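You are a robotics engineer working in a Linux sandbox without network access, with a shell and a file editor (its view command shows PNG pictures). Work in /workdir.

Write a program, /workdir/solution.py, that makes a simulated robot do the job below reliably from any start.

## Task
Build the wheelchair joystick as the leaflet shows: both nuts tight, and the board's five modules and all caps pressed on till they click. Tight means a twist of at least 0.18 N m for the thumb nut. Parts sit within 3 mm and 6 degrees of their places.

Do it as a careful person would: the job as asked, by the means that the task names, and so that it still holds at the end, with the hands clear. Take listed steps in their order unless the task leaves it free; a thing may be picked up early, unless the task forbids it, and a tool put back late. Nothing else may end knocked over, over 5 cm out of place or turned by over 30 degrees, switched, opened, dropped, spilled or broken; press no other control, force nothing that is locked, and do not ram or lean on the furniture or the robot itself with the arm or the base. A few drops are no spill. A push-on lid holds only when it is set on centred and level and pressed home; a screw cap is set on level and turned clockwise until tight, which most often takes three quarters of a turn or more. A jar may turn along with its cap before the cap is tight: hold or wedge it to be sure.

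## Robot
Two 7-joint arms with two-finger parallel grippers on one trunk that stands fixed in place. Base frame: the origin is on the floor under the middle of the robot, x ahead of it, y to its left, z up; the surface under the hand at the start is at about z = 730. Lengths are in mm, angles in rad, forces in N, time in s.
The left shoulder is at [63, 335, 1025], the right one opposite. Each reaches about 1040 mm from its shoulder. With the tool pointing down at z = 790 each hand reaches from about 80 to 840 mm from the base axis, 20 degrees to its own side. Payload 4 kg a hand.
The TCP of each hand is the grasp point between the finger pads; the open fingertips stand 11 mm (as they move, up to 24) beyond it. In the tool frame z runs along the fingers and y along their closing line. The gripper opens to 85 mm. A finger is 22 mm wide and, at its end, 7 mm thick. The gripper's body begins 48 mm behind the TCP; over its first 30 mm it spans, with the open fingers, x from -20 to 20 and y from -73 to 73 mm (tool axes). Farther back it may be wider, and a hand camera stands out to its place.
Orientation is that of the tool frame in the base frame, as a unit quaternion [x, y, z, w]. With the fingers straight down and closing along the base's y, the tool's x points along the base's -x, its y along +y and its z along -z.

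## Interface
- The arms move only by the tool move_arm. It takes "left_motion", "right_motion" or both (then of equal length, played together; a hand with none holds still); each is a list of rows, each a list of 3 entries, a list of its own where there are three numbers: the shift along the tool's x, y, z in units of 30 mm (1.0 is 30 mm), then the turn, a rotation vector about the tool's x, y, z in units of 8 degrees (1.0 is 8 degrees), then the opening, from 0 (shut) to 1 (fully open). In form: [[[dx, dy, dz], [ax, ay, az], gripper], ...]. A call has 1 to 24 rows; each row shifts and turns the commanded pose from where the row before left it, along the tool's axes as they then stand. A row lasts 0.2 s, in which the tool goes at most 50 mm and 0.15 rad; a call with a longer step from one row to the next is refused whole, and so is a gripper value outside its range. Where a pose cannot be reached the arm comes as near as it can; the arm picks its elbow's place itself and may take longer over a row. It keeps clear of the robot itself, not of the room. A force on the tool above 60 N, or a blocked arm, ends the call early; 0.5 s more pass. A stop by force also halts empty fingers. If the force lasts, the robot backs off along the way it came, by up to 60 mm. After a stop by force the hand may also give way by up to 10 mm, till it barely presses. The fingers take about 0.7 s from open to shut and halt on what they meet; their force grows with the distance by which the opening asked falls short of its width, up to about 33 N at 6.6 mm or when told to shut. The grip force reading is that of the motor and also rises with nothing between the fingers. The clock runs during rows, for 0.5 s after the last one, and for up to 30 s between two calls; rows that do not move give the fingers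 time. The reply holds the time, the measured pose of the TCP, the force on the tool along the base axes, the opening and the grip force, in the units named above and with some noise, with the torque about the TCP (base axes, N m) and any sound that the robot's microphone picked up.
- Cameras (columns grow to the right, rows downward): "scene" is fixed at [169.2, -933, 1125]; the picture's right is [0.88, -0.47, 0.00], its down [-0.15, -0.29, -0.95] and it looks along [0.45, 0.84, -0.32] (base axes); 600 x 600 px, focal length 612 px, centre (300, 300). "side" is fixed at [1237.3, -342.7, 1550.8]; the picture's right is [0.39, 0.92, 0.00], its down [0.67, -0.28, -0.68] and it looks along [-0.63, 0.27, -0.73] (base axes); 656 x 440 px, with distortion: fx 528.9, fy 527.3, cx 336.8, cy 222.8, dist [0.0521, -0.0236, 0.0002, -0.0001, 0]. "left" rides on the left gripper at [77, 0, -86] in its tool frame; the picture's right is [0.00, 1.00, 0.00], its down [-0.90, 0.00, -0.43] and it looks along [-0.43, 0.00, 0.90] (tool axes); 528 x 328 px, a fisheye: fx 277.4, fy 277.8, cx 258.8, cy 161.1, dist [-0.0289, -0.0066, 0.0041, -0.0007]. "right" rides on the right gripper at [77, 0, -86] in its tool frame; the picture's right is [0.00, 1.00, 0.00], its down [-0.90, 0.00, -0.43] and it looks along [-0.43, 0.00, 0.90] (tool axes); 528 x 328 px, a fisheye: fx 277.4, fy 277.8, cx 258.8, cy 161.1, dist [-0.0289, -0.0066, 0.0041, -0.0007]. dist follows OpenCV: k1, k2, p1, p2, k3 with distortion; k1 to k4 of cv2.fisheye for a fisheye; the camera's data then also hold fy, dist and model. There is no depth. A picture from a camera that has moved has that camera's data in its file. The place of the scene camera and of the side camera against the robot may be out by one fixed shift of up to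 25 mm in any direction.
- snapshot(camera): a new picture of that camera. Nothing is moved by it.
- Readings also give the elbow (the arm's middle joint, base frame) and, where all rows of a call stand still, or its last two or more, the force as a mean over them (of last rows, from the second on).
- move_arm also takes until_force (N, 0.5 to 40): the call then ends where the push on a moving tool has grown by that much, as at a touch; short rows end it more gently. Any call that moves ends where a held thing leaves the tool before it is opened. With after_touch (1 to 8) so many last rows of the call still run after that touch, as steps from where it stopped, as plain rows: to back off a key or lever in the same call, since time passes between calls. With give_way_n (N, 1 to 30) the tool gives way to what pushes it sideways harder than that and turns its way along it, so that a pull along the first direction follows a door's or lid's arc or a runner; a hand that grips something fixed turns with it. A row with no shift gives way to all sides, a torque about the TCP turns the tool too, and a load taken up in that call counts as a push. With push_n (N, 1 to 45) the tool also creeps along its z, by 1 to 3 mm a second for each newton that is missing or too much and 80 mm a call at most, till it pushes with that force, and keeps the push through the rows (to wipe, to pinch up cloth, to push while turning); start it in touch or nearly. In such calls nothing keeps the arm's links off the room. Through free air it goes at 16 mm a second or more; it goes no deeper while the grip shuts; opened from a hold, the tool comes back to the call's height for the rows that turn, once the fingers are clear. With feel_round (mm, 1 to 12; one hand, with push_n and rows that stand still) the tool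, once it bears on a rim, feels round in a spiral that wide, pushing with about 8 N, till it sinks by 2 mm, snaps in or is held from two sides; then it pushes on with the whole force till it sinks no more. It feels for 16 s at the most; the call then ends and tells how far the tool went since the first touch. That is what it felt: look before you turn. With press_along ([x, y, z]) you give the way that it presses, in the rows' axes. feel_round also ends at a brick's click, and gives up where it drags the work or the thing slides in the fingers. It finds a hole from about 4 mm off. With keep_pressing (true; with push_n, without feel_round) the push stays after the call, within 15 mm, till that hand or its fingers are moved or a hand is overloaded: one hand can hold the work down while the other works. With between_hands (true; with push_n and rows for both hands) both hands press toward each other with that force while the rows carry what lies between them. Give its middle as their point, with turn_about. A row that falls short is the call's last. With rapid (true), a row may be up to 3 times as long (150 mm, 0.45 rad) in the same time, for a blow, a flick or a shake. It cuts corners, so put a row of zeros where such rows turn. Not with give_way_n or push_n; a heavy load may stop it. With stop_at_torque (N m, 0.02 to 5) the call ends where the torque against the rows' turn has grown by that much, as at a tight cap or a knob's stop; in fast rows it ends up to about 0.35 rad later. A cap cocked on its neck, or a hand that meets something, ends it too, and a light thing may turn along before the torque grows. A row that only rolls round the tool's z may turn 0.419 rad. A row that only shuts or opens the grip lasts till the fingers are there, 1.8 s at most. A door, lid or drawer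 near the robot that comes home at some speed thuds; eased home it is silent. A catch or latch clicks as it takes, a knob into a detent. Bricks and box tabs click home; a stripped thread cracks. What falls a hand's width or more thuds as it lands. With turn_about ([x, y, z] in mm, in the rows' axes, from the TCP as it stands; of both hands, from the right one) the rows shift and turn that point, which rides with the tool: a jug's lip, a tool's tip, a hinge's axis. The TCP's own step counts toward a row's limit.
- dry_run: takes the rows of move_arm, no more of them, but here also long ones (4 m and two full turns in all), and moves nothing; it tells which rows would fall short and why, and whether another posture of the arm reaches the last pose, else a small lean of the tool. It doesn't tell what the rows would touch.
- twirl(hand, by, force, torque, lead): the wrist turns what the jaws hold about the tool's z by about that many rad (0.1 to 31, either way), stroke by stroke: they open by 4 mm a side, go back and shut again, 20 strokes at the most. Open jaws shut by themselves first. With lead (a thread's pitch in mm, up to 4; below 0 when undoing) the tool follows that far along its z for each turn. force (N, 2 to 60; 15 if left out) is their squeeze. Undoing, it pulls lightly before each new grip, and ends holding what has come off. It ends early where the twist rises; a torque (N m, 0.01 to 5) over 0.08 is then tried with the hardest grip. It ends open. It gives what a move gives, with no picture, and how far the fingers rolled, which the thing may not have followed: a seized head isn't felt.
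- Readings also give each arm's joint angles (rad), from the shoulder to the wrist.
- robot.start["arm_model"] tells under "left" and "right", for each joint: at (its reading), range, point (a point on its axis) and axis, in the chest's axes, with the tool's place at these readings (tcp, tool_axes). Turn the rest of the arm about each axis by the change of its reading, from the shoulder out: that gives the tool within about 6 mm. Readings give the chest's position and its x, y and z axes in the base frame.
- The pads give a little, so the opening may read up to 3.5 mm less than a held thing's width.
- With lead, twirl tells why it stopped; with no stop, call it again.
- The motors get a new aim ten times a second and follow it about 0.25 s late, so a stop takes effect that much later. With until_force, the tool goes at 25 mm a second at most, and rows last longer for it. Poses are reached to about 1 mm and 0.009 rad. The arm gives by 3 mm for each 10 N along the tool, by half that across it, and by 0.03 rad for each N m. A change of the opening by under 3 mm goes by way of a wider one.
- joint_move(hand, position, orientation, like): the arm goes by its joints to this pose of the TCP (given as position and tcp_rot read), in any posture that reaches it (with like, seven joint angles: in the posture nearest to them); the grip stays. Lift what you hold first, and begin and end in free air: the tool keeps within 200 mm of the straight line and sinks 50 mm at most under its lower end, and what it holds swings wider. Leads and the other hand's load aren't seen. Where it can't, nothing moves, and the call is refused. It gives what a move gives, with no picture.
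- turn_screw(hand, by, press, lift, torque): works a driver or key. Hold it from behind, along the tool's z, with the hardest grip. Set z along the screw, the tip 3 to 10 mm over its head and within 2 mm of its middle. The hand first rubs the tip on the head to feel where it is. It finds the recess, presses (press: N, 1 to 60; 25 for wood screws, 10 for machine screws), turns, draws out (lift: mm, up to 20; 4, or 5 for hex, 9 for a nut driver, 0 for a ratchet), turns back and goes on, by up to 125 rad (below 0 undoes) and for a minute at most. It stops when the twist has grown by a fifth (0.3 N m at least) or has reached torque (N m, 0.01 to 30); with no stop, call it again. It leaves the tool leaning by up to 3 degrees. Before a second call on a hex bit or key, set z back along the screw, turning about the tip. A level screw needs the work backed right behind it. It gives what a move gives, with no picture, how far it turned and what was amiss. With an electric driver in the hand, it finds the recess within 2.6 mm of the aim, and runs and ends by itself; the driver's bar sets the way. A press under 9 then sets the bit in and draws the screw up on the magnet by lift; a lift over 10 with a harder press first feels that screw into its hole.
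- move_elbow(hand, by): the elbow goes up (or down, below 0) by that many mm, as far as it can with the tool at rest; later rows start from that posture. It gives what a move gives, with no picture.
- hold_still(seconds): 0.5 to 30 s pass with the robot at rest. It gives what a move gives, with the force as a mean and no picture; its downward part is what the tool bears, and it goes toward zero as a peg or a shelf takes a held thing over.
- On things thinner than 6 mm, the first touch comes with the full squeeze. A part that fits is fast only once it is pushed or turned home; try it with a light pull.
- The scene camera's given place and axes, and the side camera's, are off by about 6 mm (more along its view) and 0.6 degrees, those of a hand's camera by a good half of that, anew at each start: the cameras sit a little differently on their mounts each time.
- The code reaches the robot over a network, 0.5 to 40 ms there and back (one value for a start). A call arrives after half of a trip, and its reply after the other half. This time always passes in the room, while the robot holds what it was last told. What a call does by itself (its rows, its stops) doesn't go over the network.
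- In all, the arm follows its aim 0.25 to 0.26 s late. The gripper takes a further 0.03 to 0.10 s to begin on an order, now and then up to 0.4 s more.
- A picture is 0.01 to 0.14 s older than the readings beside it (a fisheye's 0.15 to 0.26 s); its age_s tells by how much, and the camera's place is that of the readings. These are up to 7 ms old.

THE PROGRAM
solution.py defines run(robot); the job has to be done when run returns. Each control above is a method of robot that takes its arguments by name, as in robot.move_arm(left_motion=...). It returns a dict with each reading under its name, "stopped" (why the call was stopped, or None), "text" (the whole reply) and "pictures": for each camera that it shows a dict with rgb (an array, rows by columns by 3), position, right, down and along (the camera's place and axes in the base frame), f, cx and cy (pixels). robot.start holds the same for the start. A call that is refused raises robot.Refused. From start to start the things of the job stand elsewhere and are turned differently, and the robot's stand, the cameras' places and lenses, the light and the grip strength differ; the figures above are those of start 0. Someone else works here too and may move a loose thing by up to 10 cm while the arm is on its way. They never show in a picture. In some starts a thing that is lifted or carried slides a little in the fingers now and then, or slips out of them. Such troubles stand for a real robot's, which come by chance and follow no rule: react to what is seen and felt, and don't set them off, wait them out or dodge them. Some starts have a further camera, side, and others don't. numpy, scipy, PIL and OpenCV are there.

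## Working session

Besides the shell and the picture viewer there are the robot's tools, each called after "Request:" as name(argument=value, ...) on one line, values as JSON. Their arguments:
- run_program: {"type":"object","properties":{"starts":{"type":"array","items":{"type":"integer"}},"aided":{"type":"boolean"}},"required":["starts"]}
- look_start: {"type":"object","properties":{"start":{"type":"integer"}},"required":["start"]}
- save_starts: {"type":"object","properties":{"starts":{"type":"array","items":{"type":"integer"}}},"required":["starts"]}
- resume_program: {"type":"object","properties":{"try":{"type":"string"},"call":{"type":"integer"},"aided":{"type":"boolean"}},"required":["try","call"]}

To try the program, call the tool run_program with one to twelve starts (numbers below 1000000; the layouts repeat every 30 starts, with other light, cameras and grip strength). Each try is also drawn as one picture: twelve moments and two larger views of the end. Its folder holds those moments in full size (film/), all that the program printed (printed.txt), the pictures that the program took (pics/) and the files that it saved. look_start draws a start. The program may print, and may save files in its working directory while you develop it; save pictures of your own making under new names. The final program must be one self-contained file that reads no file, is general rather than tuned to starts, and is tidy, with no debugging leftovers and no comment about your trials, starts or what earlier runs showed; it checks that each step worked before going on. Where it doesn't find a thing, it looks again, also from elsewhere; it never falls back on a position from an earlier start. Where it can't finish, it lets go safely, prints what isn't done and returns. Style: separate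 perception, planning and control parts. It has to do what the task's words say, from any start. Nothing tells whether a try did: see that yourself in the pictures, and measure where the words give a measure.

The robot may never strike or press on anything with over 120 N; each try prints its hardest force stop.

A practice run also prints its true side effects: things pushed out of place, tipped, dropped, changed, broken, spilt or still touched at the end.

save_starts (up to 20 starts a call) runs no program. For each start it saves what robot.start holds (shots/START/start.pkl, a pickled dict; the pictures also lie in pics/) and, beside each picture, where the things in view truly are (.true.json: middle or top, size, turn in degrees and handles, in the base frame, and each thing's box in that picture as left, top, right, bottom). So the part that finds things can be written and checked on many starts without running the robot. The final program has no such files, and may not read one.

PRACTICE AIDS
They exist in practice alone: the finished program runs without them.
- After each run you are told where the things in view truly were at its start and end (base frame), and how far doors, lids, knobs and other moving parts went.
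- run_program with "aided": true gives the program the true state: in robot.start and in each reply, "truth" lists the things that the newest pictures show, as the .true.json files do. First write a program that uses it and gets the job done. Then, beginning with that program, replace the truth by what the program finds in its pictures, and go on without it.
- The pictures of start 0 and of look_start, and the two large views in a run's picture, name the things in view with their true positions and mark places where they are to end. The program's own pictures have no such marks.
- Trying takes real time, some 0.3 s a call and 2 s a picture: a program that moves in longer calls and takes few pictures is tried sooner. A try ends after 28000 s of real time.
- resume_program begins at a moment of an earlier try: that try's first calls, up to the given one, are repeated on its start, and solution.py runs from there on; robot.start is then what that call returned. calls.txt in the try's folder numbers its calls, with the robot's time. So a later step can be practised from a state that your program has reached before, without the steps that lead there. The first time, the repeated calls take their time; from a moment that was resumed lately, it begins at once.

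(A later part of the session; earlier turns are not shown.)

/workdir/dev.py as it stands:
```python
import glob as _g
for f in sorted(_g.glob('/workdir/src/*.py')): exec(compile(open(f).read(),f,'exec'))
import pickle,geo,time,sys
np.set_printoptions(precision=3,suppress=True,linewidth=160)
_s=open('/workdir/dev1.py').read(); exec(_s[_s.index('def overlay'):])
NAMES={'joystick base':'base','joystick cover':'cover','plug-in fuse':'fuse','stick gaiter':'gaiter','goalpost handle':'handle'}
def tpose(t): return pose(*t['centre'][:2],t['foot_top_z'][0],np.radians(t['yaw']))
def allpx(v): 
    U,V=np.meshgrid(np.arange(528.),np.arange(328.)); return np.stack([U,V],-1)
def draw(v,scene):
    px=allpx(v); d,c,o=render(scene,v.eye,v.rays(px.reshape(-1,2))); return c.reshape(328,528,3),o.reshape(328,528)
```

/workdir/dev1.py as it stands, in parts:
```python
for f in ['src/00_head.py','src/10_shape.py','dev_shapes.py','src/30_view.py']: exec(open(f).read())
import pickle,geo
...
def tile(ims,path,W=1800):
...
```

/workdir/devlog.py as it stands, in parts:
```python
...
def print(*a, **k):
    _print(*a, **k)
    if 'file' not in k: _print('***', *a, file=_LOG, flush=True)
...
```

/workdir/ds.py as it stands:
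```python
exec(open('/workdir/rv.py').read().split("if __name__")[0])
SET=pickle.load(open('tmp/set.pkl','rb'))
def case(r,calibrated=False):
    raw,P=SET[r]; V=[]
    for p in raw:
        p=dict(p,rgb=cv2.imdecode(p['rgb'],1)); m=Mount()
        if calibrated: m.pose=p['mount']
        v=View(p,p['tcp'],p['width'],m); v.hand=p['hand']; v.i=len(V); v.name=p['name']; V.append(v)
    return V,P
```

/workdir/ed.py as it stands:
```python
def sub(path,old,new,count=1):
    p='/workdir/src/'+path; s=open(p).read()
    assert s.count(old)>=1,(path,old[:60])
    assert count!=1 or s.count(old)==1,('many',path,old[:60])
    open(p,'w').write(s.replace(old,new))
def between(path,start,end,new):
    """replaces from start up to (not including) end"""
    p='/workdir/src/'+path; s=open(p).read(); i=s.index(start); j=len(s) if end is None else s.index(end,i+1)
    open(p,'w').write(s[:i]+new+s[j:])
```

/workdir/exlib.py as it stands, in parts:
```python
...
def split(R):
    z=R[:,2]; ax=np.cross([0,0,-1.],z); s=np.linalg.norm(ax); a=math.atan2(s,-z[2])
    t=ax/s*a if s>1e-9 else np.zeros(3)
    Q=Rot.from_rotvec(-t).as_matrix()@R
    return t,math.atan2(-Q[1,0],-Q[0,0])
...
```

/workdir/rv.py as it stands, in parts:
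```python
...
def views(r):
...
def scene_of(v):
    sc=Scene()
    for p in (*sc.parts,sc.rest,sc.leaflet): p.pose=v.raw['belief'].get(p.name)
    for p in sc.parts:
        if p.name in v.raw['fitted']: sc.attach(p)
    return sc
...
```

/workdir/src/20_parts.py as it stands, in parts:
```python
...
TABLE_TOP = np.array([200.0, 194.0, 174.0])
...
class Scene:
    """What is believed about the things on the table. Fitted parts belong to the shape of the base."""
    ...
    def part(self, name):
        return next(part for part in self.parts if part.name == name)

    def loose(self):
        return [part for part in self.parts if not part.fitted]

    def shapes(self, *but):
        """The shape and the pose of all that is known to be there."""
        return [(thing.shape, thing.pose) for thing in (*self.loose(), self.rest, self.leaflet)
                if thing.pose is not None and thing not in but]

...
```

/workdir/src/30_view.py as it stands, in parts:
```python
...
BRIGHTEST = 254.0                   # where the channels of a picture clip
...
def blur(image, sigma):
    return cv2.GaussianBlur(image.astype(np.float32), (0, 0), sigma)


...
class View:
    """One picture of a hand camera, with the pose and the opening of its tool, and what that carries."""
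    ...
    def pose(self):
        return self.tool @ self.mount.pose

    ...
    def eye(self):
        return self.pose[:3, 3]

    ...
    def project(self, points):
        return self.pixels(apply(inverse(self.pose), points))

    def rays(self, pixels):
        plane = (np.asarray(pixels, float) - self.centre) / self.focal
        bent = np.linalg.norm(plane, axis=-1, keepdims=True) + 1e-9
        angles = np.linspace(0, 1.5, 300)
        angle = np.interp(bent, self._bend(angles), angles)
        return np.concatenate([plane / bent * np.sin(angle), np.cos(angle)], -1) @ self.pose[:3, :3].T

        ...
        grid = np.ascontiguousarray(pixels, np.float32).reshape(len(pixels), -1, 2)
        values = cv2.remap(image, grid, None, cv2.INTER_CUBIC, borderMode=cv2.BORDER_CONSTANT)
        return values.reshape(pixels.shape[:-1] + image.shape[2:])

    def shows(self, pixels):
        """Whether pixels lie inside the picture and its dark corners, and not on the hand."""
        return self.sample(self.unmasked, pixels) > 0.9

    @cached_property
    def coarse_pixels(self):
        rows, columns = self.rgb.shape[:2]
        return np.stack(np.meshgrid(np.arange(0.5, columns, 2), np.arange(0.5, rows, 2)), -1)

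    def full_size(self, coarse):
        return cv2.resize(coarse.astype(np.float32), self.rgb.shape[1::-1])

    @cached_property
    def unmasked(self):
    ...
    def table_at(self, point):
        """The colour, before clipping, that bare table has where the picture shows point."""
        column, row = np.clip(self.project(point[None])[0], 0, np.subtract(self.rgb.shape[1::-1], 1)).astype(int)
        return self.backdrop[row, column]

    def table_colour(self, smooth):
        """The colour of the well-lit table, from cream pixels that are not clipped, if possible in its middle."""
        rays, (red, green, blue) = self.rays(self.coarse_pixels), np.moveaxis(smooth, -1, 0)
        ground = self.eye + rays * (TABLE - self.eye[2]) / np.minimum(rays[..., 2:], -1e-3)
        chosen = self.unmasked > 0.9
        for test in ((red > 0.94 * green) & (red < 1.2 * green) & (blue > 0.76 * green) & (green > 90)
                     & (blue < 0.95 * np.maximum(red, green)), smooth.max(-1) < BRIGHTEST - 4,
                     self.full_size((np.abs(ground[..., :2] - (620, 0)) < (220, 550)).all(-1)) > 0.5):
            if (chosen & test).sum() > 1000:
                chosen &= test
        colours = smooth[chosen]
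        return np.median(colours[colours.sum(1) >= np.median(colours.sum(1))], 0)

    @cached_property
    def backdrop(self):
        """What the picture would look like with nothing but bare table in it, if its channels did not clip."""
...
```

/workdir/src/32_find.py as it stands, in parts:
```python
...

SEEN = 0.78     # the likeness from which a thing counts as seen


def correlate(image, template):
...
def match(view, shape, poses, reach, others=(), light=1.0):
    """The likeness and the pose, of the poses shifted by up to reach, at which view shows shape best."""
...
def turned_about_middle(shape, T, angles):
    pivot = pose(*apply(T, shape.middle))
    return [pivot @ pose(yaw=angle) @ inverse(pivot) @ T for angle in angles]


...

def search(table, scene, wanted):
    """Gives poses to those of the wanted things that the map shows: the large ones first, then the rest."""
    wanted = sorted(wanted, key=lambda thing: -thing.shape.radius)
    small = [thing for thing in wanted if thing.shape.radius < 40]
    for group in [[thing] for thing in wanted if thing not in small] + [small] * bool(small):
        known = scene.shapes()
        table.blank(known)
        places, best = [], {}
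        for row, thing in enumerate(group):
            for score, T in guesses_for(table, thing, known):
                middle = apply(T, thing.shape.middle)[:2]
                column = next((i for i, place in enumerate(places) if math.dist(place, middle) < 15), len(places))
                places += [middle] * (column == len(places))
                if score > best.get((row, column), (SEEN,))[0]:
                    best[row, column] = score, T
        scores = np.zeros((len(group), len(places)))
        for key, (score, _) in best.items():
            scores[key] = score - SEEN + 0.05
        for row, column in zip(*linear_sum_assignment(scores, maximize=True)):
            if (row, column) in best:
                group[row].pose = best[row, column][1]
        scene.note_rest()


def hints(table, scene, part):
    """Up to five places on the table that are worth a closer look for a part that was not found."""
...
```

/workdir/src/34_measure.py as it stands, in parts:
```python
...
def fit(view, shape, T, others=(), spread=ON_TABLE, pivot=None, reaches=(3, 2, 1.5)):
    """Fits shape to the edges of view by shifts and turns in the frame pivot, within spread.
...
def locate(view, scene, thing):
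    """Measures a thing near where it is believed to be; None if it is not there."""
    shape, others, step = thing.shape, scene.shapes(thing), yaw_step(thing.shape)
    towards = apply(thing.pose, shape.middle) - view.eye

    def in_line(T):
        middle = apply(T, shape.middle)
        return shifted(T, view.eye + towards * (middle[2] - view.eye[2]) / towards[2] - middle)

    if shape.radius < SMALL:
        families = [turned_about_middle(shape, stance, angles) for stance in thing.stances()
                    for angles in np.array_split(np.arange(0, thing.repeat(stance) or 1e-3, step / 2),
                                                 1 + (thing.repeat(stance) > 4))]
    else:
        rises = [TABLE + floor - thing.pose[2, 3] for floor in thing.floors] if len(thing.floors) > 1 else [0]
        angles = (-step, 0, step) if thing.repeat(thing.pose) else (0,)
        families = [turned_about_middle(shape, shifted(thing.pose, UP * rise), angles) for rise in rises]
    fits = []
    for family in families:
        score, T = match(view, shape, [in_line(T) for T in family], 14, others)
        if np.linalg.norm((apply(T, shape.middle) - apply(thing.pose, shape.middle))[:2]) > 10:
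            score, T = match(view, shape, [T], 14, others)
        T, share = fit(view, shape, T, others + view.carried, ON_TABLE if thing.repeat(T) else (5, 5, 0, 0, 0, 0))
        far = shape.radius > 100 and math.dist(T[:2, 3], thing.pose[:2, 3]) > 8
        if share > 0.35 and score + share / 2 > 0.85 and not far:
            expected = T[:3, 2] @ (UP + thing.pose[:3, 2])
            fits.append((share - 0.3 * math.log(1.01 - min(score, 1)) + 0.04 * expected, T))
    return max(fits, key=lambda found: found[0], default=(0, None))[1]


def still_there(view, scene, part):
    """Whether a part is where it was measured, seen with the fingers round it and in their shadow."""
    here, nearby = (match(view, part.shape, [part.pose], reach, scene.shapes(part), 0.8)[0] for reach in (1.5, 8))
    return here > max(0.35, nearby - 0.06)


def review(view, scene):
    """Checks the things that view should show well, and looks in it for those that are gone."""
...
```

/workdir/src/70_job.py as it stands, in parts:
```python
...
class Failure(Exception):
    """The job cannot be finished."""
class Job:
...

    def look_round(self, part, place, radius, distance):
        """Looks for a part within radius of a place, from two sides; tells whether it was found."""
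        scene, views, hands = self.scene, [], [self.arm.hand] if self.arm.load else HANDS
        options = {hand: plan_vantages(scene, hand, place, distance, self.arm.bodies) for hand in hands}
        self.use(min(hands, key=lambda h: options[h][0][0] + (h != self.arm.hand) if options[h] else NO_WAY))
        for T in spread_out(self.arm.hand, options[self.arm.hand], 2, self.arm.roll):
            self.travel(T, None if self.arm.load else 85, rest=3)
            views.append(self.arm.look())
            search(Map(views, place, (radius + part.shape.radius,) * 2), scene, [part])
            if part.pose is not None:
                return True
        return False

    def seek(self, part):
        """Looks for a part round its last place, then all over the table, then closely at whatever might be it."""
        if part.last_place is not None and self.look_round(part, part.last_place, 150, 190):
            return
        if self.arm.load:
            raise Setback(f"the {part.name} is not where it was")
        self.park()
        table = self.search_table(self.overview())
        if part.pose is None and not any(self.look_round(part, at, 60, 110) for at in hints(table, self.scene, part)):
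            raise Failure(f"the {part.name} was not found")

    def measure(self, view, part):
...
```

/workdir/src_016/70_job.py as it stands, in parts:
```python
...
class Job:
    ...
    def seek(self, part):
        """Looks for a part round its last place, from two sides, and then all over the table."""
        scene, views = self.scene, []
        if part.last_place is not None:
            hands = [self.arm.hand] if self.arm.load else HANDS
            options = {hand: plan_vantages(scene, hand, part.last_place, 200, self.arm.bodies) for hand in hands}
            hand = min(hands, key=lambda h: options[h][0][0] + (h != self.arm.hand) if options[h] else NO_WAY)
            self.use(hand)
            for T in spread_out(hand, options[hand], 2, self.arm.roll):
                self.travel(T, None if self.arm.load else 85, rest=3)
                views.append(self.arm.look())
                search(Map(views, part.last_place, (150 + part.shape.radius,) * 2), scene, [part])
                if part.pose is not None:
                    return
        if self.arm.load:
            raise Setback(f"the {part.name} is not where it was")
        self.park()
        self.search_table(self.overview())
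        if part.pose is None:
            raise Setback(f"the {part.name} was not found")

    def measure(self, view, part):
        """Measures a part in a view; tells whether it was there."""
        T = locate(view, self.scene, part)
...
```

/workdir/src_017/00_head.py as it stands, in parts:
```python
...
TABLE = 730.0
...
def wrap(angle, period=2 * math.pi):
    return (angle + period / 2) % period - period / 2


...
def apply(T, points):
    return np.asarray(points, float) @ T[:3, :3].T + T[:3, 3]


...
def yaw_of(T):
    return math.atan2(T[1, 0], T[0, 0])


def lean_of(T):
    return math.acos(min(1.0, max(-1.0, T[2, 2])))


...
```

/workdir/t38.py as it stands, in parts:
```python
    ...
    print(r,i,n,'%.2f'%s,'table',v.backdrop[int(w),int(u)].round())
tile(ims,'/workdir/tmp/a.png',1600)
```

```bash
cd /workdir && cat lg2.sh; ./lg2.sh 018_60 1 400 | cut -c1-200 | head -60; sed -n 1,277p src/20_parts.py
```

```text
#!/bin/sh
# perception story of a run
grep -h "PIC\|locate\|TRUE\|\*\*\*\|short\|STOP.*block\|still_there.*False" runs/$(echo $1 | sed 's/_/_start/')/log.txt | sed -n "$2,$3p" | sed -e 's/ cpu [0-9.]*$//; s/  */ /g; s/^#[0-9]* t[0-9]* //; s/moved \[[^]]*\]//; s/\.0\b//g; s/_lane_topple.//; s/_build.//; s/ > //' | awk '/^PIC/{printf "\n%s %s ",$2,$4; next}{printf "%s | ",substr($0,1,150)}'

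0 survey.overview.look 
1 survey.overview.look 
2 survey.overview.look 
3 survey.overview.look 
4 survey.overview.look 
5 survey.overview.look 
6 survey.look 
7 survey.look 
8 survey.look 
9 survey.look 
10 survey.look 
11 survey.look 
12 pick.look locate base [644.1 -91.3 730] yaw -4.3 lean 0   | 
13 pick.look 
14 pick.look locate stick unit [444.7 -74.3 730] yaw 5.4 lean 0   | 
15 pick.look 
16 fit.seat.aim.look locate base [589.9 -140.1 730] yaw 24.8 lean 0   | 
17 fit.look locate base [590 -140.1 730] yaw 24.5 lean 0   | *** Fitted the stick unit. | 
18 pick.look locate centring cone [611.1 -250.8 730] yaw 0 lean 0   | 
19 pick.look 
20 fit.seat.aim.look locate base [589.8 -140.1 730] yaw 24.8 lean 0   | 
21 fit.look locate base [589.6 -140.1 730] yaw 24.5 lean 0   | *** Fitted the centring cone. | 
22 seek.overview.look 
23 seek.overview.look 
24 seek.overview.look 
25 seek.overview.look 
26 seek.overview.look 
27 seek.overview.look 
28 pick.look locate circuit board [596.5 217.4 744] yaw -96.6 lean 0   | 
29 pick.look 
30 pick.look locate circuit board [490.5 160.1 730] yaw 142.7 lean 0   | 
31 pick.look 
32 fit.seat.aim.look locate base [589.8 -139.1 730] yaw 25 lean 0   | 
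33 fit.look locate base [589.6 -138.9 730] yaw 25.1 lean 0   | *** Fitted the circuit board. | 
34 pick.look locate buzzer [419.2 279.8 730] yaw -0 lean 0   | 
35 pick.look 
36 pick.look locate buzzer [589.9 -58.8 730] yaw -0 lean 0   | 
37 pick.look 
38 fit.seat.aim.look locate base [589.8 -138.6 730] yaw 24.9 lean 0   | 
39 fit.look locate base [589.9 -138.8 730] yaw 24.6 lean 0   | *** Fitted the buzzer. | 
40 seek.overview.look 
41 seek.overview.look 
42 seek.overview.look 
43 seek.overview.look 
44 seek.overview.look 
45 seek.overview.look 
46 seek.<genexpr>.look_round.look 
47 seek.<genexpr>.look_round.look 
48 seek.<genexpr>.look_round.look 
49 seek.<genexpr>.look_round.look 
50 seek.<genexpr>.look_round.look 
51 seek.<genexpr>.look_round.look *** Stopped: the fuse was not found. Not fitted: fuse, radio module, display, relay, cover, first thumb nut, second thumb nut, blue cap, red cap, gree | *** time 442 
# ======================================================================================
# The parts of the joystick, the other things on the table, and the robot's hand
# ======================================================================================

TABLE_TOP = np.array([200.0, 194.0, 174.0])
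STEEL, GREY, DARK, BLACK = (222, 225, 227), (146, 148, 151), (95, 97, 100), (70, 71, 71)
WHITE, LABEL, HOLE, SHADE = (242, 244, 240), (225, 225, 228), (28, 25, 18), (45, 45, 40)
RED, ORANGE, YELLOW, BRASS = (196, 74, 70), (238, 135, 68), (242, 215, 82), (230, 198, 108)
GREEN, LACQUER, LIGHT_GREEN = (78, 172, 104), (83, 129, 96), (165, 210, 182)
BLUE, WOOD = (84, 116, 186), (196, 152, 108)

STICK_X, STUD_X, BOARD_X, THREAD_PITCH = -55.0, 102.0, 32.0, 1.25
LEAFLET_WIDTH, LEAFLET_HEIGHT, LEAFLET_LEAN = 420.0, 297.0, 0.4
SMALL = 25.0                        # the radius under which a part may fall over in any way
CAP_PLACES = {"blue": (36, 15, BLUE), "red": (64, 15, RED), "green": (36, -15, GREEN), "yellow": (64, -15, YELLOW)}


def span(size, middle=0.0):
    return middle - size / 2, middle + size / 2


def base_shape():
    shape = Shape().box(span(239.6), span(59.6), (2, 10), STEEL)
    shape.frame(span(37.4, STICK_X), span(37.4), (10, 18.5), 2.7, BLACK)
    for x in (-STUD_X, STUD_X):
        shape.turned(x, 0, [(6.8, 10), (6.8, 43.3), (4, 43.3), (4, 59), (2.8, 61), (0, 61)], STEEL)
    for x in (-23, 85):
        for y in (-16.4, 16.4):
            shape.turned(x, y, [(4.3, 10), (4.3, 17.8), (0, 17.8)], BRASS)
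        shape.turned(x, -16.4, [(1.9, 17.8), (1.9, 25), (0, 25)], STEEL)
    return shape


def board_shape():
    shape = Shape().box(span(122), span(46), (0, 2.5), LACQUER)
    for x, length, width, colour in ((-36, 23, 33, BLACK), (-10, 17.1, 25.1, BLUE), (36, 9.1, 22, RED),
                                     (51.5, 9.1, 19.1, WHITE)):
        shape.frame(span(length, x), span(width), (2.5, 7.6), 2.2, colour)
    return shape.turned(15, 0, [(12.8, 2.5), (12.8, 7.6), (10.6, 6.1), (10.6, 2.5)], YELLOW)


def cover_shape():
    shape = Shape().box(span(239.6), span(59.6), (0, 37), DARK).label(span(26, -4), span(36), 37, SHADE)
    shape.spot(STICK_X, 0, 15, 37, SHADE).spot(-STUD_X, 0, 4.7, 37, HOLE).spot(STUD_X, 0, 4.7, 37, HOLE)
    for x, y, _ in CAP_PLACES.values():
        shape.turned(x, y, [(2.9, 37), (2.9, 43.5), (2, 45), (0, 45)], WHITE)
    return shape


def stick_shape():
    return Shape().box(span(35.7), span(35.7), (0, 21), GREY).turned(
        0, 0, [(5, 21), (5, 70), (3.4, 70), (3.4, 92), (2, 94), (0, 94)], STEEL)


def module_shape(size, colour, label, label_colour=LABEL):
    return Shape().box(span(size[0]), span(size[1]), (0, size[2]), colour).label(
        span(label[0]), span(label[1]), size[2], label_colour)


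def handle_shape():
    shape = Shape().box(span(26), span(85), (0, 12), ORANGE).spot(0, 0, 4, 12, (80, 35, 18))
    for y in (-38, 38):
        shape.box(span(26), span(9, y), (12, 36), ORANGE)
    return shape


def round_shape(profile, colour, holes=(0, 0), hole_colour=HOLE):
    """A turned part; holes are the radii of the holes in its foot and in its top."""
    heights = 0, profile[-1][1]
    shape = Shape().turned(0, 0, [(holes[0], heights[0]), *profile, (holes[1], heights[1])], colour)
    for radius, height in zip(holes, heights):
        if radius:
            shape.spot(0, 0, radius, height, hole_colour)
    return shape


def nut_shape():
    shape = Shape().turned(0, 0, [(4.7, 0), (12.7, 0), (12.7, 13.6), (7, 13.6)], BLACK)
    shape.turned(0, 0, [(7, 13.6), (4.7, 13.6)], BRASS)
    return shape.spot(0, 0, 4.7, 13.6, HOLE).spot(0, 0, 4.7, 0, (95, 70, 25))


def rest_shape():
    """The wooden rest on which the circuit board lies at first."""
    shape = Shape().box(span(67), span(12), (0, 7), WOOD)
    for x in (-39, 39):
        shape.box(span(11, x), span(70), (0, 14), WOOD)
    return shape


def leaflet_shape():
    """The leaflet with the stand behind it, in the frame of the leaning sheet."""
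    return Shape(7).box((-3, 110), span(LEAFLET_WIDTH + 10), (0, LEAFLET_HEIGHT + 5), WHITE)


@dataclass(eq=False)
class Thing:
    """Something on the table. Its pose is where it is believed to be, or None if that is unknown."""
    name: str
    shape: Shape
    period: float = 2 * math.pi     # the turn after which it looks the same; 0 if it is round
    floors: tuple = (0.0,)          # the heights above the table at which it may lie
    pose: np.ndarray = None
    last_place: np.ndarray = None   # where it was lost, if it has been since it was last held
    ruled_out: list = field(default_factory=list)   # places where a close look did not show it

    def __post_init__(self):
        self.shape.finish()

    def stances(self):
        """The ways in which it may lie on the table, at the origin."""
        return [pose(z=TABLE + floor) for floor in self.floors]

    def resting(self, T):
        """The stance that has the turn of T."""
        turn = rigid(turn=turn_of(T))
        return shifted(turn, UP * (TABLE - apply(turn, self.shape.points)[:, 2].min()))

    def repeat(self, T):
        """The turn about the vertical after which it looks the same when it lies as in T."""
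        return self.period if abs(T[2, 2]) > 0.9 else 2 * math.pi

    def equivalents(self, T):
        """The poses that come to the same as T."""
        return [T @ pose(yaw=yaw) for yaw in np.arange(0, 6.28, self.period or math.pi / 12)]

    def lose(self, refuted=False):
        if self.pose is not None:
            self.last_place, self.pose = self.pose[:3, 3], None
            self.ruled_out += [self.last_place[:2]] * refuted


@dataclass(frozen=True)
class Grip:
    """A way to hold an upright part, in its own frame."""
    width: float                    # its size between the fingers
    height: float = 2.0             # of the fingertips
    x: float = 0.0
    yaw: float = 0.0                # of the tool, or that plus pi
    y: float = 0.0                  # a grip off to the side will do for carrying only


@dataclass(eq=False)
class Part(Thing):
    """A part of the joystick, with the way in which it is gripped and fitted."""
    seat: np.ndarray = None         # its place in the frame of the base
    carrier: str = None             # the part that guides it, if that is not the base
    grips: tuple = ()               # the best first
    rim: tuple = (2, 20)            # the heights over its seat between which it can catch on a rim
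    clicks: bool = False
    thread: float = 0.0             # how far it is screwed down
    fitted: bool = False

    def stances(self):
        """A small or slender part that has been lost may also lie on a side or on its top."""
        small, slender, fallen = self.shape.radius < SMALL, self.shape.high[2] > 4 * self.shape.high[0], []
        if self.last_place is not None and (small or slender):
            fallen += [(math.pi / 2, yaw) for yaw in sorted({grip.yaw for grip in self.grips})]
            fallen += [(math.pi, 0)] if small else []
        return super().stances() + [self.resting(rigid(turn=(0, tilt, 0)) @ pose(yaw=yaw)) for tilt, yaw in fallen]


def make_parts():
    """The parts in the order of the leaflet."""
    half, quarter, on_stick = math.pi, math.pi / 2, dict(carrier="stick unit", rim=(12, 80))
    parts = [
        Part("base", base_shape(), seat=pose(), grips=[Grip(60, 2.5)]),
        Part("stick unit", stick_shape(), quarter, seat=pose(STICK_X, 0, 10.2), grips=[Grip(10, 30)]),
        Part("centring cone", round_shape([(12, 0), (12, 8.7), (9, 12.7)], WHITE, (5.5, 5.5), (90, 89, 86)), 0,
             seat=pose(STICK_X, 0, 31.8), grips=[Grip(23.6)], **on_stick),
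        Part("circuit board", board_shape(), floors=(14, 0), seat=pose(BOARD_X, 0, 18.2),
             grips=[Grip(46, -4), Grip(29.2, 3.2, -7)]),
        Part("buzzer", round_shape([(9.9, 0), (9.9, 15.8)], YELLOW, (0, 1.7)), 0, seat=pose(BOARD_X + 15, 0, 21.1),
             carrier="circuit board", grips=[Grip(20, 7.5)], clicks=True)]
    for name, shape, x, grips in (
            ("fuse", module_shape((7.7, 20.6, 19), RED, (4.8, 12.7)), 36, [Grip(20.8, 8), Grip(8, 8, 0, quarter)]),
            ("radio module", module_shape((7.7, 17.7, 20.7), WHITE, (4.8, 11)), 51.5,
             [Grip(18, 8, 3), Grip(8, 8, 0, quarter)]),
            ("display", module_shape((21.8, 31.8, 28), BLACK, (11.7, 24.6), LIGHT_GREEN), -36,
             [Grip(32, 12), Grip(22, 12, 0, quarter)]),
            ("relay", module_shape((15.8, 23.7, 18.7), BLUE, (9.8, 14.4)), -10, [Grip(24, 8), Grip(16, 8, 0, quarter)])):
        parts.append(Part(name, shape, half, seat=pose(BOARD_X + x, 0, 21.1), carrier="circuit board", grips=grips,
                          clicks=True))
    parts.append(Part("cover", cover_shape(), seat=pose(0, 0, 10.4), grips=[Grip(60, 17, 5)]))
    for name, x in (("first thumb nut", STUD_X), ("second thumb nut", -STUD_X)):
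        parts.append(Part(name, nut_shape(), 0, seat=pose(x, 0, 47.5), grips=[Grip(25.3)], thread=8))
    for name, (x, y, colour) in CAP_PLACES.items():
        shape = round_shape([(8.9, 0), (8.9, 12), (7.5, 14)], colour, (3.8, 0), np.multiply(colour, 0.35))
        parts.append(Part(name + " cap", shape, 0, seat=pose(x, y, 48.5), carrier="cover",
                          grips=[Grip(17.8), Grip(17.8, 2, 5)], clicks=True))
    return parts + [
        Part("gaiter", round_shape([(24, 0), (24, 3), (18, 3), (8.5, 31)], BLACK, (0, 5.7), (10, 10, 10)), 0,
             seat=pose(STICK_X, 0, 47.6), grips=[Grip(34.9, 4.5)], **on_stick),
        Part("gaiter ring", Shape().turned(0, 0, [(27, 0), (27, 11), (20, 11), (20, 0)], WHITE), 0,
             seat=pose(STICK_X, 0, 50.7), grips=[Grip(54)], **on_stick),
        Part("handle", handle_shape(), half, seat=pose(STICK_X, 0, 80.6),
             grips=[Grip(26, yaw=quarter), Grip(9, 18, y=38)], **on_stick),
        Part("handle cap", round_shape([(9.8, 0), (9.8, 15.7), (8.3, 18)], BLACK, (4.2, 0), (8, 8, 8)), 0,
             seat=pose(STICK_X, 0, 93.3), carrier="stick unit", grips=[Grip(20, 4)], clicks=True)]


class Scene:
    """What is believed about the things on the table. Fitted parts belong to the shape of the base."""

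    def __init__(self):
        self.parts = make_parts()
        self.base, self.bare_base = self.parts[0], self.parts[0].shape
        self.rest = Thing("board rest", rest_shape(), math.pi)
        self.leaflet = Thing("leaflet", leaflet_shape())
        self.area = None            # a polygon inside which there is known to be table

    def part(self, name):
        return next(part for part in self.parts if part.name == name)

    def loose(self):
        return [part for part in self.parts if not part.fitted]

    def shapes(self, *but):
        """The shape and the pose of all that is known to be there."""
        return [(thing.shape, thing.pose) for thing in (*self.loose(), self.rest, self.leaflet)
                if thing.pose is not None and thing not in but]

    def hideouts(self):
        """The shape and the pose of the space in which each lost part may be."""
        return [(drum_shape(round(part.shape.radius) + 100, round(part.shape.high[2] + part.floors[0])),
                 pose(*part.last_place[:2], TABLE))
                for part in self.loose() if part.pose is None and part.last_place is not None]

    def assembly(self, but):
        """The base and what is fitted to it, piece by piece."""
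        return [(self.bare_base, self.base.pose)] + [
            (part.shape, self.base.pose @ part.seat) for part in self.parts if part.fitted and part is not but]

    def note_rest(self):
        """The rest is under the circuit board if that lies at its height."""
        board = self.part("circuit board").pose
        if board is not None and abs(board[2, 3] - TABLE - self.rest.shape.high[2]) < 1:
            self.rest.pose = shifted(board, UP * (TABLE - board[2, 3]))

    def attach(self, part):
        part.fitted, part.pose = True, None
        self.base.shape = self.base.shape.joined(part.shape, part.seat[:3, 3])


def finger_tip(opening):
    """How far the fingertips stand beyond the TCP; their links swing on an arc."""
    return math.sqrt(57.15 ** 2 - (opening / 2 - 4.9) ** 2) - 32.4


@lru_cache(maxsize=None)
def hand_shape(opening, margin=0.0):
    """The fingers, their links and the palm in the tool frame, grown by margin."""
    shape, half, tip = Shape(4), opening / 2, finger_tip(opening)
    swing = math.acos((half - 4.9) / 57.15) - math.radians(56.2)
    joint, elbow = np.array([half + 25.7, tip - 50]), np.array([30.6 + 31.8 * math.cos(swing), 31.8 * math.sin(swing) - 82.4])
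    pieces = [(11, half, half + 7.5, tip - 37, tip), (8, half, half + 11.3, tip - 11, tip - 7.5),
              (8, half, half + 13, tip - 37, tip - 11),
              (14, half + 8, half + 22, tip - 46, tip - 32), (20, half - 2, half + 20, tip - 52, tip - 37),
              (14, half + 8, half + 32, tip - 58, tip - 42), (20, 0, half / 2 + 40, -95, -52)]
    pieces += [(14, y - 20, y + 6.5, z - 6.5, z + 6.5) for y, z in np.linspace(joint, elbow, 4)[1:]]
    for depth, inner, outer, back, front in pieces:
        for side in (-1, 1):
            shape.box(span(2 * (depth + margin)), sorted((side * (inner - margin), side * (outer + margin))),
                      (back - margin, front + margin), BLACK)
    return shape.finish()


@lru_cache(maxsize=None)
def drum_shape(radius, height):
    return Shape(8).turned(0, 0, [(radius, 0), (radius, height), (0, height)], GREY).finish()


@lru_cache(maxsize=None)
def wrist_shape():
    """What lies behind the palm in the tool frame: the camera, the gripper's body and the wrist."""
    return Shape(8).box((20, 100), span(44), (-125, -70), BLACK).box((20, 75), span(92), (-195, -160), WHITE).turned(
        0, 0, [(44, -78), (44, -160), (50, -160), (50, -260), (60, -260), (60, -360)], BLACK).finish()
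```

```bash
cd /workdir && export OMP_NUM_THREADS=1 OPENBLAS_NUM_THREADS=1; cat > t44.py <<'E'
exec(open('ds.py').read())
V=views('018_60'); _,P=case('018_60',True); ims=[]
for n in ('radio module','fuse','relay'):
  for v in V[1:]:
    if v.hand!='left': continue
    sh=Scene().part(n).shape; T=P[n]; d=np.linalg.norm(v.eye-T[:3,3])
    if not v.shows(v.project(T[None,:3,3]))[0] or (d>380 and v.i>3) or v.i in range(22,28) or v.i in range(40,46): continue
    s,T=match(v,sh,turned_about_middle(sh,T,(-.1,0,.1)),10); sh_=fit(v,sh,T)[1]
    u,w=v.project(apply(T,sh.middle)[None])[0]; h=24
    a=cv2.getRectSubPix(v.rgb[...,::-1].astype(np.uint8),(2*h,2*h),(float(u),float(w)))
    m=blur(draw(v,[(sh,T)])[0]/TABLE_TOP*v.backdrop,0.8); b=cv2.getRectSubPix(np.clip(m,0,255)[...,::-1].astype(np.uint8),(2*h,2*h),(float(u),float(w)))
    im=cv2.resize(np.vstack([a[::-1,::-1],b[::-1,::-1]]),(200,400),interpolation=cv2.INTER_CUBIC); cv2.putText(im,'%d %s %.2f e%.2f d%.0f'%(v.i,n[:4],s,sh_,d),(3,14),0,0.45,(0,0,255),1,cv2.LINE_AA); ims.append(im)
    print(v.i,n,'%.2f'%s,'table',v.table_at(T[:3,3]).round(),'d %.0f'%d)
tile(ims[:16],'/workdir/tmp/a.png',1600)
E
python3 t44.py
```

```text
3 radio module 0.50 table [272. 264. 248.] d 483
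1 fuse 0.94 table [280. 270. 245.] d 613
2 fuse 0.90 table [281. 274. 250.] d 469
3 fuse 0.93 table [274. 266. 250.] d 429
28 fuse 0.97 table [256. 245. 222.] d 195
1 relay 0.95 table [277. 267. 243.] d 455
2 relay 0.95 table [280. 273. 249.] d 424
9 relay 0.95 table [255. 245. 222.] d 280
11 relay 0.97 table [242. 232. 208.] d 237
34 relay 0.98 table [270. 258. 231.] d 283
```

View /workdir/tmp/a.png

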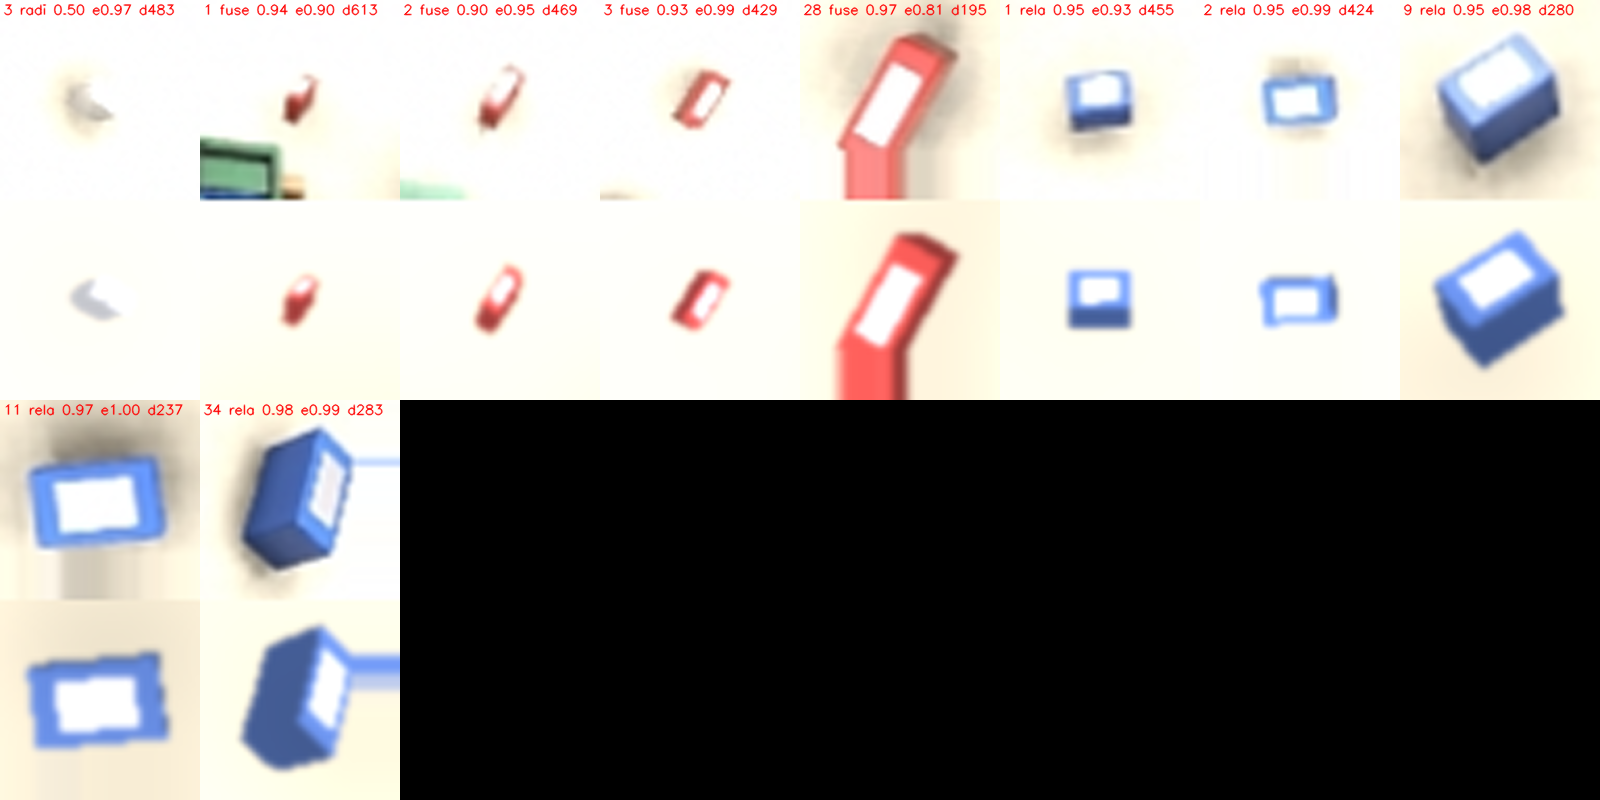

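```bash
cd /workdir && cat > e1.py <<'E'
from ed import *
sub('32_find.py','def search(table, scene, wanted):','def search(table, scene, wanted, bar=SEEN):')
sub('32_find.py','best.get((row, column), (SEEN,))[0]','best.get((row, column), (bar,))[0]')
sub('32_find.py','scores[key] = score - SEEN + 0.05','scores[key] = score - bar + 0.05')
sub('32_find.py','''SEEN = 0.78     # the likeness from which a thing counts as seen
''','''SEEN = 0.78     # the likeness from which a thing counts as seen
FAINT = 0.6     # the likeness that will do for a try, once nothing better has turned up
''')
sub('70_job.py','def look_round(self, part, place, radius, distance):','def look_round(self, part, place, radius, distance, bar=SEEN):')
sub('70_job.py','(radius + part.shape.radius,) * 2), scene, [part])','(radius + part.shape.radius,) * 2), scene, [part], bar)')
sub('70_job.py','''        if part.pose is None and not any(self.look_round(part, at, 60, 110) for at in hints(table, self.scene, part)):
            raise Failure(f"the {part.name} was not found")
''','''        if part.pose is None:
            looks = itertools.product((SEEN, FAINT), hints(table, self.scene, part))
            if not any(self.look_round(part, at, 60, 110, bar) for bar, at in looks):
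                raise Failure(f"the {part.name} was not found")
''')
E
python3 e1.py; cat t32.py; cat spies.py | head -80
```

```text
exec(open('/workdir/rv.py').read().split("if __name__")[0])
# regression of locate + review on the close looks of full runs
for r in sys.argv[1:]:
    n=0
    for v in views(r):
        if not v.name.endswith(('pick.look','aim.look','fit.look')): continue
        sc=scene_of(v)
        if v.name.endswith('pick.look'):
            p=min([p for p in sc.loose() if p.pose is not None],key=lambda p:math.dist(p.pose[:2,3],v.tool[:2,3]))
            if v.tool[2,3]-p.pose[2,3]<62: continue
        else: p=sc.base
        if p is not sc.base: p.last_place=p.pose[:3,3]
        T=locate(v,sc,p); n+=1
        if T is None or lean_of(T)>0.1 or abs(T[2,3]-p.pose[2,3])>1: print(r,v.i,p.name,None if T is None else (np.round(T[:3,3]),round(lean_of(T),1)))
        if v.name.endswith('pick.look'):
            if T is not None: p.pose=T
            p.last_place=None
            g=review(v,sc)
            if g: print(r,v.i,'review',[(t.name,None if t.pose is None else np.round(t.pose[:2,3]-t.last_place[:2])) for t in g])
    print(r,n,'looks')
_spy('locate', lambda T, view, scene, thing: '%s %s moved %s %s' % (thing.name, _p(T), '' if T is None else _f((T - thing.pose)[:2, 3]), _true(T)))
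_spy('calibrate', lambda r, views, things: 'residual %.2f mount %s %s' % (r, _f((inverse(Mount().pose) @ views[0].mount.pose)[:3, 3]), _f(np.degrees(turn_of(inverse(Mount().pose) @ views[0].mount.pose)), 2)))
_spy('review', lambda gone, *a: [t.name for t in gone])
_spy('search', lambda r, table, scene, wanted: ''.join('\n        %s %s %s' % (t.name, _p(t.pose), _true(t.pose)) for t in wanted) if len(wanted) < 4 else 'missing %s' % [t.name for t in wanted if t.pose is None])
_spy('measure_seat', lambda r, view, scene, part: '%s off %s %s' % (part.name, _f((inverse(scene.base.pose @ part.seat) @ r[0])[:3, 3], 2), _p(r[0])))
_spy('plan_transfer', lambda t, scene, part, a: part.name + (' none' if t is None else ' %s cost %.1f open %.1f %s' % (t.hand, t.pick.cost, t.pick.opening, 'ferry to ' + _f(t.spot.tool[:2, 3], 0) if t.spot else '')))
_spy('plan_stroke', lambda r, *a: '%.2f' % r[1])
_spy('still_there', lambda r, view, scene, part: '%s %s score %.2f off %s' % (part.name, r, *(lambda m: (m[0], _f((m[1] - part.pose)[:2, 3])))(match(view, part.shape, [part.pose], 8, scene.shapes(part), light=0.8))))
_spy('measure_fitted', lambda T, view, scene, part: '%s %s' % (part.name, 'None' if T is None else _p(inverse(scene.base.pose @ part.seat) @ T)))
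_spy('measure_turned', lambda T, view, scene, part: '%s %s' % (part.name, _p(inverse(scene.base.pose @ part.seat) @ T)))
```

```bash
cd /workdir && export OMP_NUM_THREADS=1 OPENBLAS_NUM_THREADS=1; cat > t45.py <<'E'
exec(open('/workdir/rv.py').read().split("if __name__")[0])
# close looks with artificial exposure: t45.py LEVEL runs
level=float(sys.argv[1])
def exposed(v,level):
    if not level: return v
    g=level/np.median(v.backdrop[100:250,150:380,0]); p=dict(v.raw,rgb=np.clip(v.rgb*g,0,255).round())
    w=View(p,p['tcp'],p['width'],v.mount); w.carried=v.carried; w.raw=v.raw; return w
for r in sys.argv[2:]:
    n=0; V=views(r); last=None
    for v in V:
        if not v.name.endswith(('pick.look','aim.look','fit.look')): continue
        sc=scene_of(v); w=exposed(v,level)
        if v.name.endswith('pick.look'):
            p=min([p for p in sc.loose() if p.pose is not None],key=lambda p:math.dist(p.pose[:2,3],v.tool[:2,3]))
            if v.tool[2,3]-p.pose[2,3]<62:
                if still_there(v,sc,p)!=still_there(w,sc,p): print(r,v.i,p.name,'still_there',still_there(w,sc,p),'%.2f'%match(w,p.shape,[p.pose],1.5,sc.shapes(p),0.8)[0])
                continue
        else: p=sc.base
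        T0=locate(v,sc,p); T=locate(w,sc,p) if level else T0; n+=1
        if T is None or T0 is None: print(r,v.i,p.name,T0 is not None,T is not None)
        elif math.dist(T[:3,3],T0[:3,3])>0.6 or p.period and abs(wrap(yaw_of(T)-yaw_of(T0),p.period))>0.06 or lean_of(T)>0.1: print(r,v.i,p.name,(T-T0)[:3,3].round(1),'%.2f'%wrap(yaw_of(T)-yaw_of(T0),p.period or 1),round(lean_of(T),1))
        if v.name.endswith('pick.look'):
            if T is not None: p.pose=T
            g=review(w,sc)
            if g: print(r,v.i,'review',[(t.name,None if t.pose is None else np.round(t.pose[:2,3]-t.last_place[:2])) for t in g])
    print(r,n,'looks',flush=True)
E
(python3 t45.py 275 018_63 018_77 > tmp/o1.txt 2>&1 &); python3 t45.py 275 018_78 018_81; sleep 20; cat tmp/o1.txt
```

```text
018_78 61 cover still_there False 0.15
018_78 67 looks
018_81 21 centring cone False False
018_81 21 review [('centring cone', array([-9., 79.]))]
018_81 29 base True False
018_81 58 base [ 0.  -0.8  0. ] 0.00 0.0
018_81 68 looks
018_63 15 base [-0.9  0.   0. ] -0.01 0.0
018_63 16 centring cone [ 0.4 -0.7 -0. ] -0.00 0.0
018_63 36 radio module [-0.3  0.1  0. ] -0.07 0.0
018_63 54 cover False False
018_63 71 looks
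018_77 20 centring cone [-0.5 -0.5 -0. ] -0.00 0.0
018_77 39 review [('board rest', None)]
018_77 100 handle [-0.7 -0.3  0. ] -0.01 0.0
018_77 69 looks
```

```bash
cd /workdir && export OMP_NUM_THREADS=1 OPENBLAS_NUM_THREADS=1; cat > t46.py <<'E'
exec(open('t45.py').read().split("for r in sys.argv")[0].replace("level=float(sys.argv[1])",""))
ims=[]
for r,i in (('018_78',61),('018_81',29),('018_77',39)):
    v=views(r)[i]; w=exposed(v,275)
    print(r,i,np.median(v.backdrop[100:250,150:380],(0,1)).round(),np.median(w.backdrop[100:250,150:380],(0,1)).round())
    ims+=[img(v),img(w,'x'),np.clip(w.features*200+128,0,255).astype(np.uint8)[::-1,::-1].copy()]
    sc=scene_of(v)
    for u in (v,w): print('  base',match(u,sc.base.shape,[sc.base.pose],14,sc.shapes(sc.base))[0],fit(u,sc.base.shape,sc.base.pose,sc.shapes(sc.base)+u.carried)[1])
tile(ims,'/workdir/tmp/a.png',1600)
E
python3 t46.py
```

```text
018_78 61 [195. 179. 149.] [124. 120. 115.]
  base 0.0 0.0
  base 0.0 0.0
018_81 29 [178. 181. 167.] [235. 239. 218.]
  base 0.8905378580093384 0.5305184115789149
  base 0.4728465974330902 0.707598523958997
018_77 39 [153. 141. 122.] [269. 247. 212.]
  base 0.8421934843063354 0.7667509819482469
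  base 0.8454186320304871 0.7944417782077645
```

View /workdir/tmp/a.png

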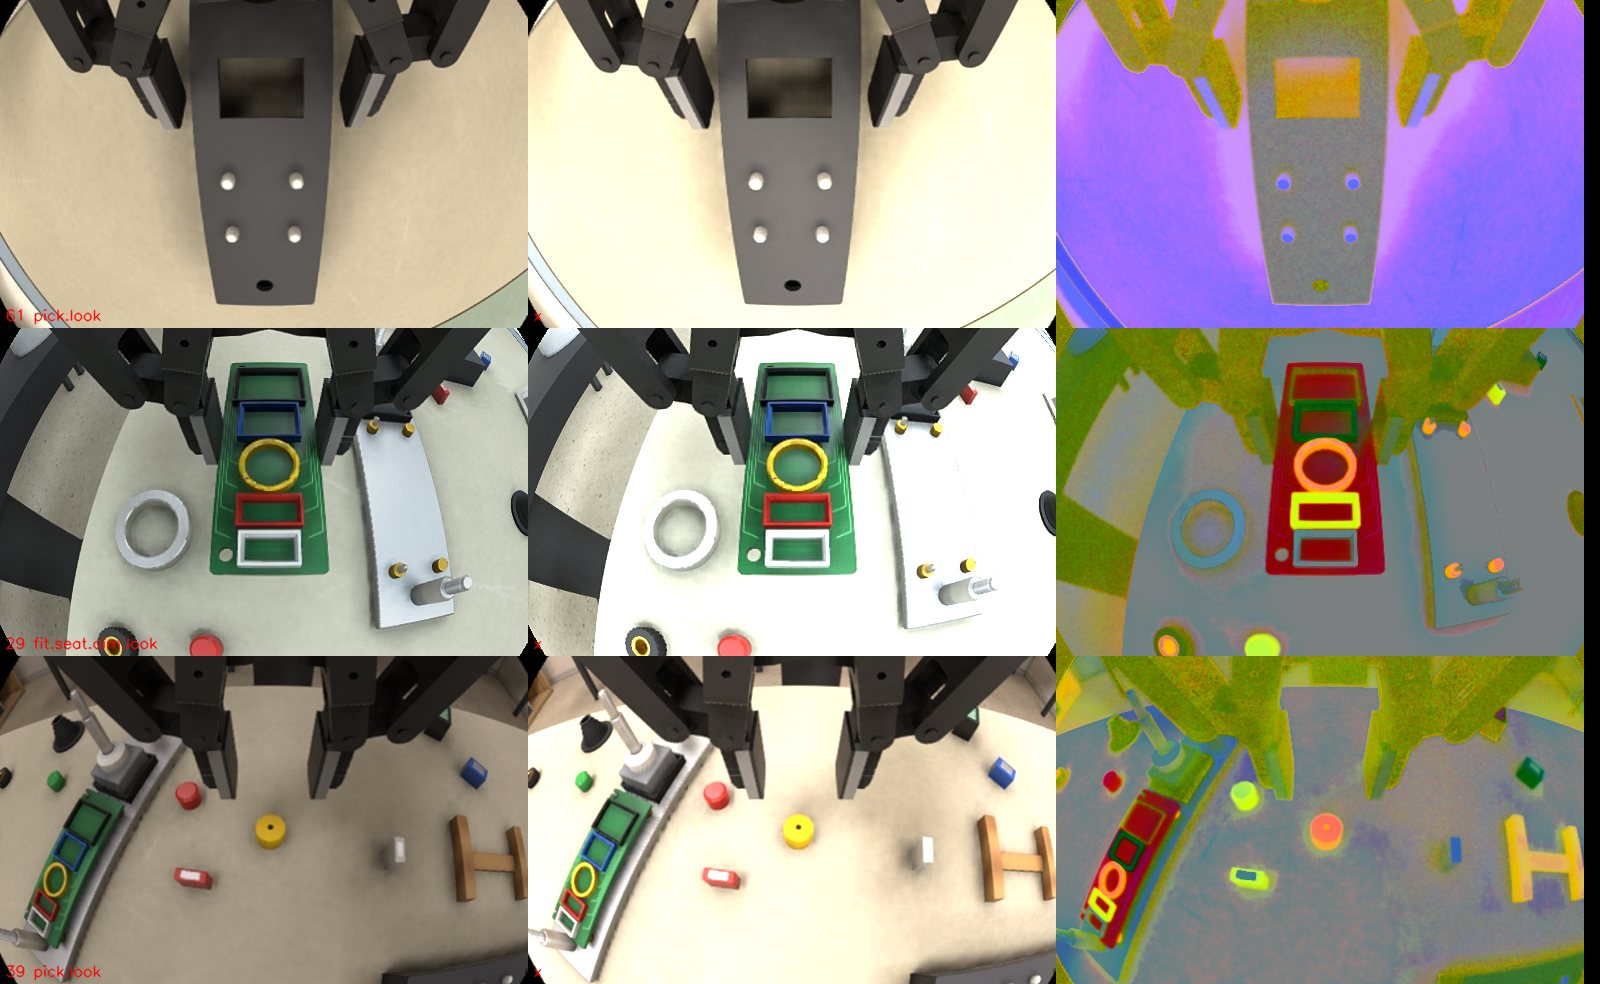

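```bash
cd /workdir && export OMP_NUM_THREADS=1 OPENBLAS_NUM_THREADS=1; cat > e1.py <<'E'
from ed import *
between('30_view.py','    def table_colour(self, smooth):','    @cached_property\n    def backdrop','''    def table_colour(self, smooth):
        """The colour of the well-lit table, from cream pixels that are not clipped, if possible in its middle."""
        rays, (red, green, blue) = self.rays(self.coarse_pixels), np.moveaxis(smooth, -1, 0)
        ground = self.eye + rays * (TABLE - self.eye[2]) / np.minimum(rays[..., 2:], -1e-3)
        cream = (red > 0.94 * green) & (red < 1.2 * green) & (blue > 0.76 * green) & (blue < 0.95 * np.maximum(red, green))
        central = self.full_size((np.abs(ground[..., :2] - (620, 0)) < (220, 550)).all(-1)) > 0.5
        chosen = self.unmasked > 0.9
        lit = green > max(90, 0.55 * np.percentile(green[chosen], 85))
        for test in (cream & lit, smooth.max(-1) < BRIGHTEST - 4, central):
            if (chosen & test).sum() > 1000:
                chosen &= test
        colours = smooth[chosen]
        return np.median(colours[colours.sum(1) >= np.median(colours.sum(1))], 0)

''')
sub('34_measure.py','score + share / 2 > 0.85','score + share / 2 > 0.8')
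E
python3 e1.py; (python3 t45.py 0 018_63 018_77 018_60 018_62 > tmp/o1.txt 2>&1; python3 t45.py 275 018_82 >> tmp/o1.txt 2>&1 ) & (python3 t45.py 0 018_78 018_81 018_82 018_67; python3 t45.py 275 018_78 018_67); wait; cat tmp/o1.txt
```

```text
018_78 67 looks
018_81 21 centring cone False False
018_81 21 review [('centring cone', array([-8., 79.]))]
018_81 68 looks
018_82 66 looks
018_67 16 centring cone False False
018_67 16 review [('centring cone', array([30., 46.]))]
018_67 73 looks
018_78 68 base [0.5 0.7 0. ] 0.01 0.0
018_78 67 looks
018_67 16 centring cone False False
018_67 16 review [('centring cone', array([30., 46.]))]
018_67 18 centring cone [0.6 0.5 0. ] -0.00 0.0
018_67 38 radio module [ 0.  -0.3  0. ] -0.11 0.0
018_67 65 review [('gaiter ring', None)]
018_67 73 looks
018_63 54 cover False False
018_63 71 looks
018_77 39 review [('board rest', None)]
018_77 69 looks
018_60 15 looks
018_62 85 yellow cap False False
018_62 51 looks
018_82 16 centring cone [-0.5  0.4 -0. ] -0.00 0.0
018_82 36 radio module [ 0.7 -0.   0. ] -0.01 0.0
018_82 38 radio module [-0.3 -0.6  0. ] 0.00 0.0
018_82 54 cover [ 0.   0.9 -0. ] -0.00 0.0
018_82 66 looks
```

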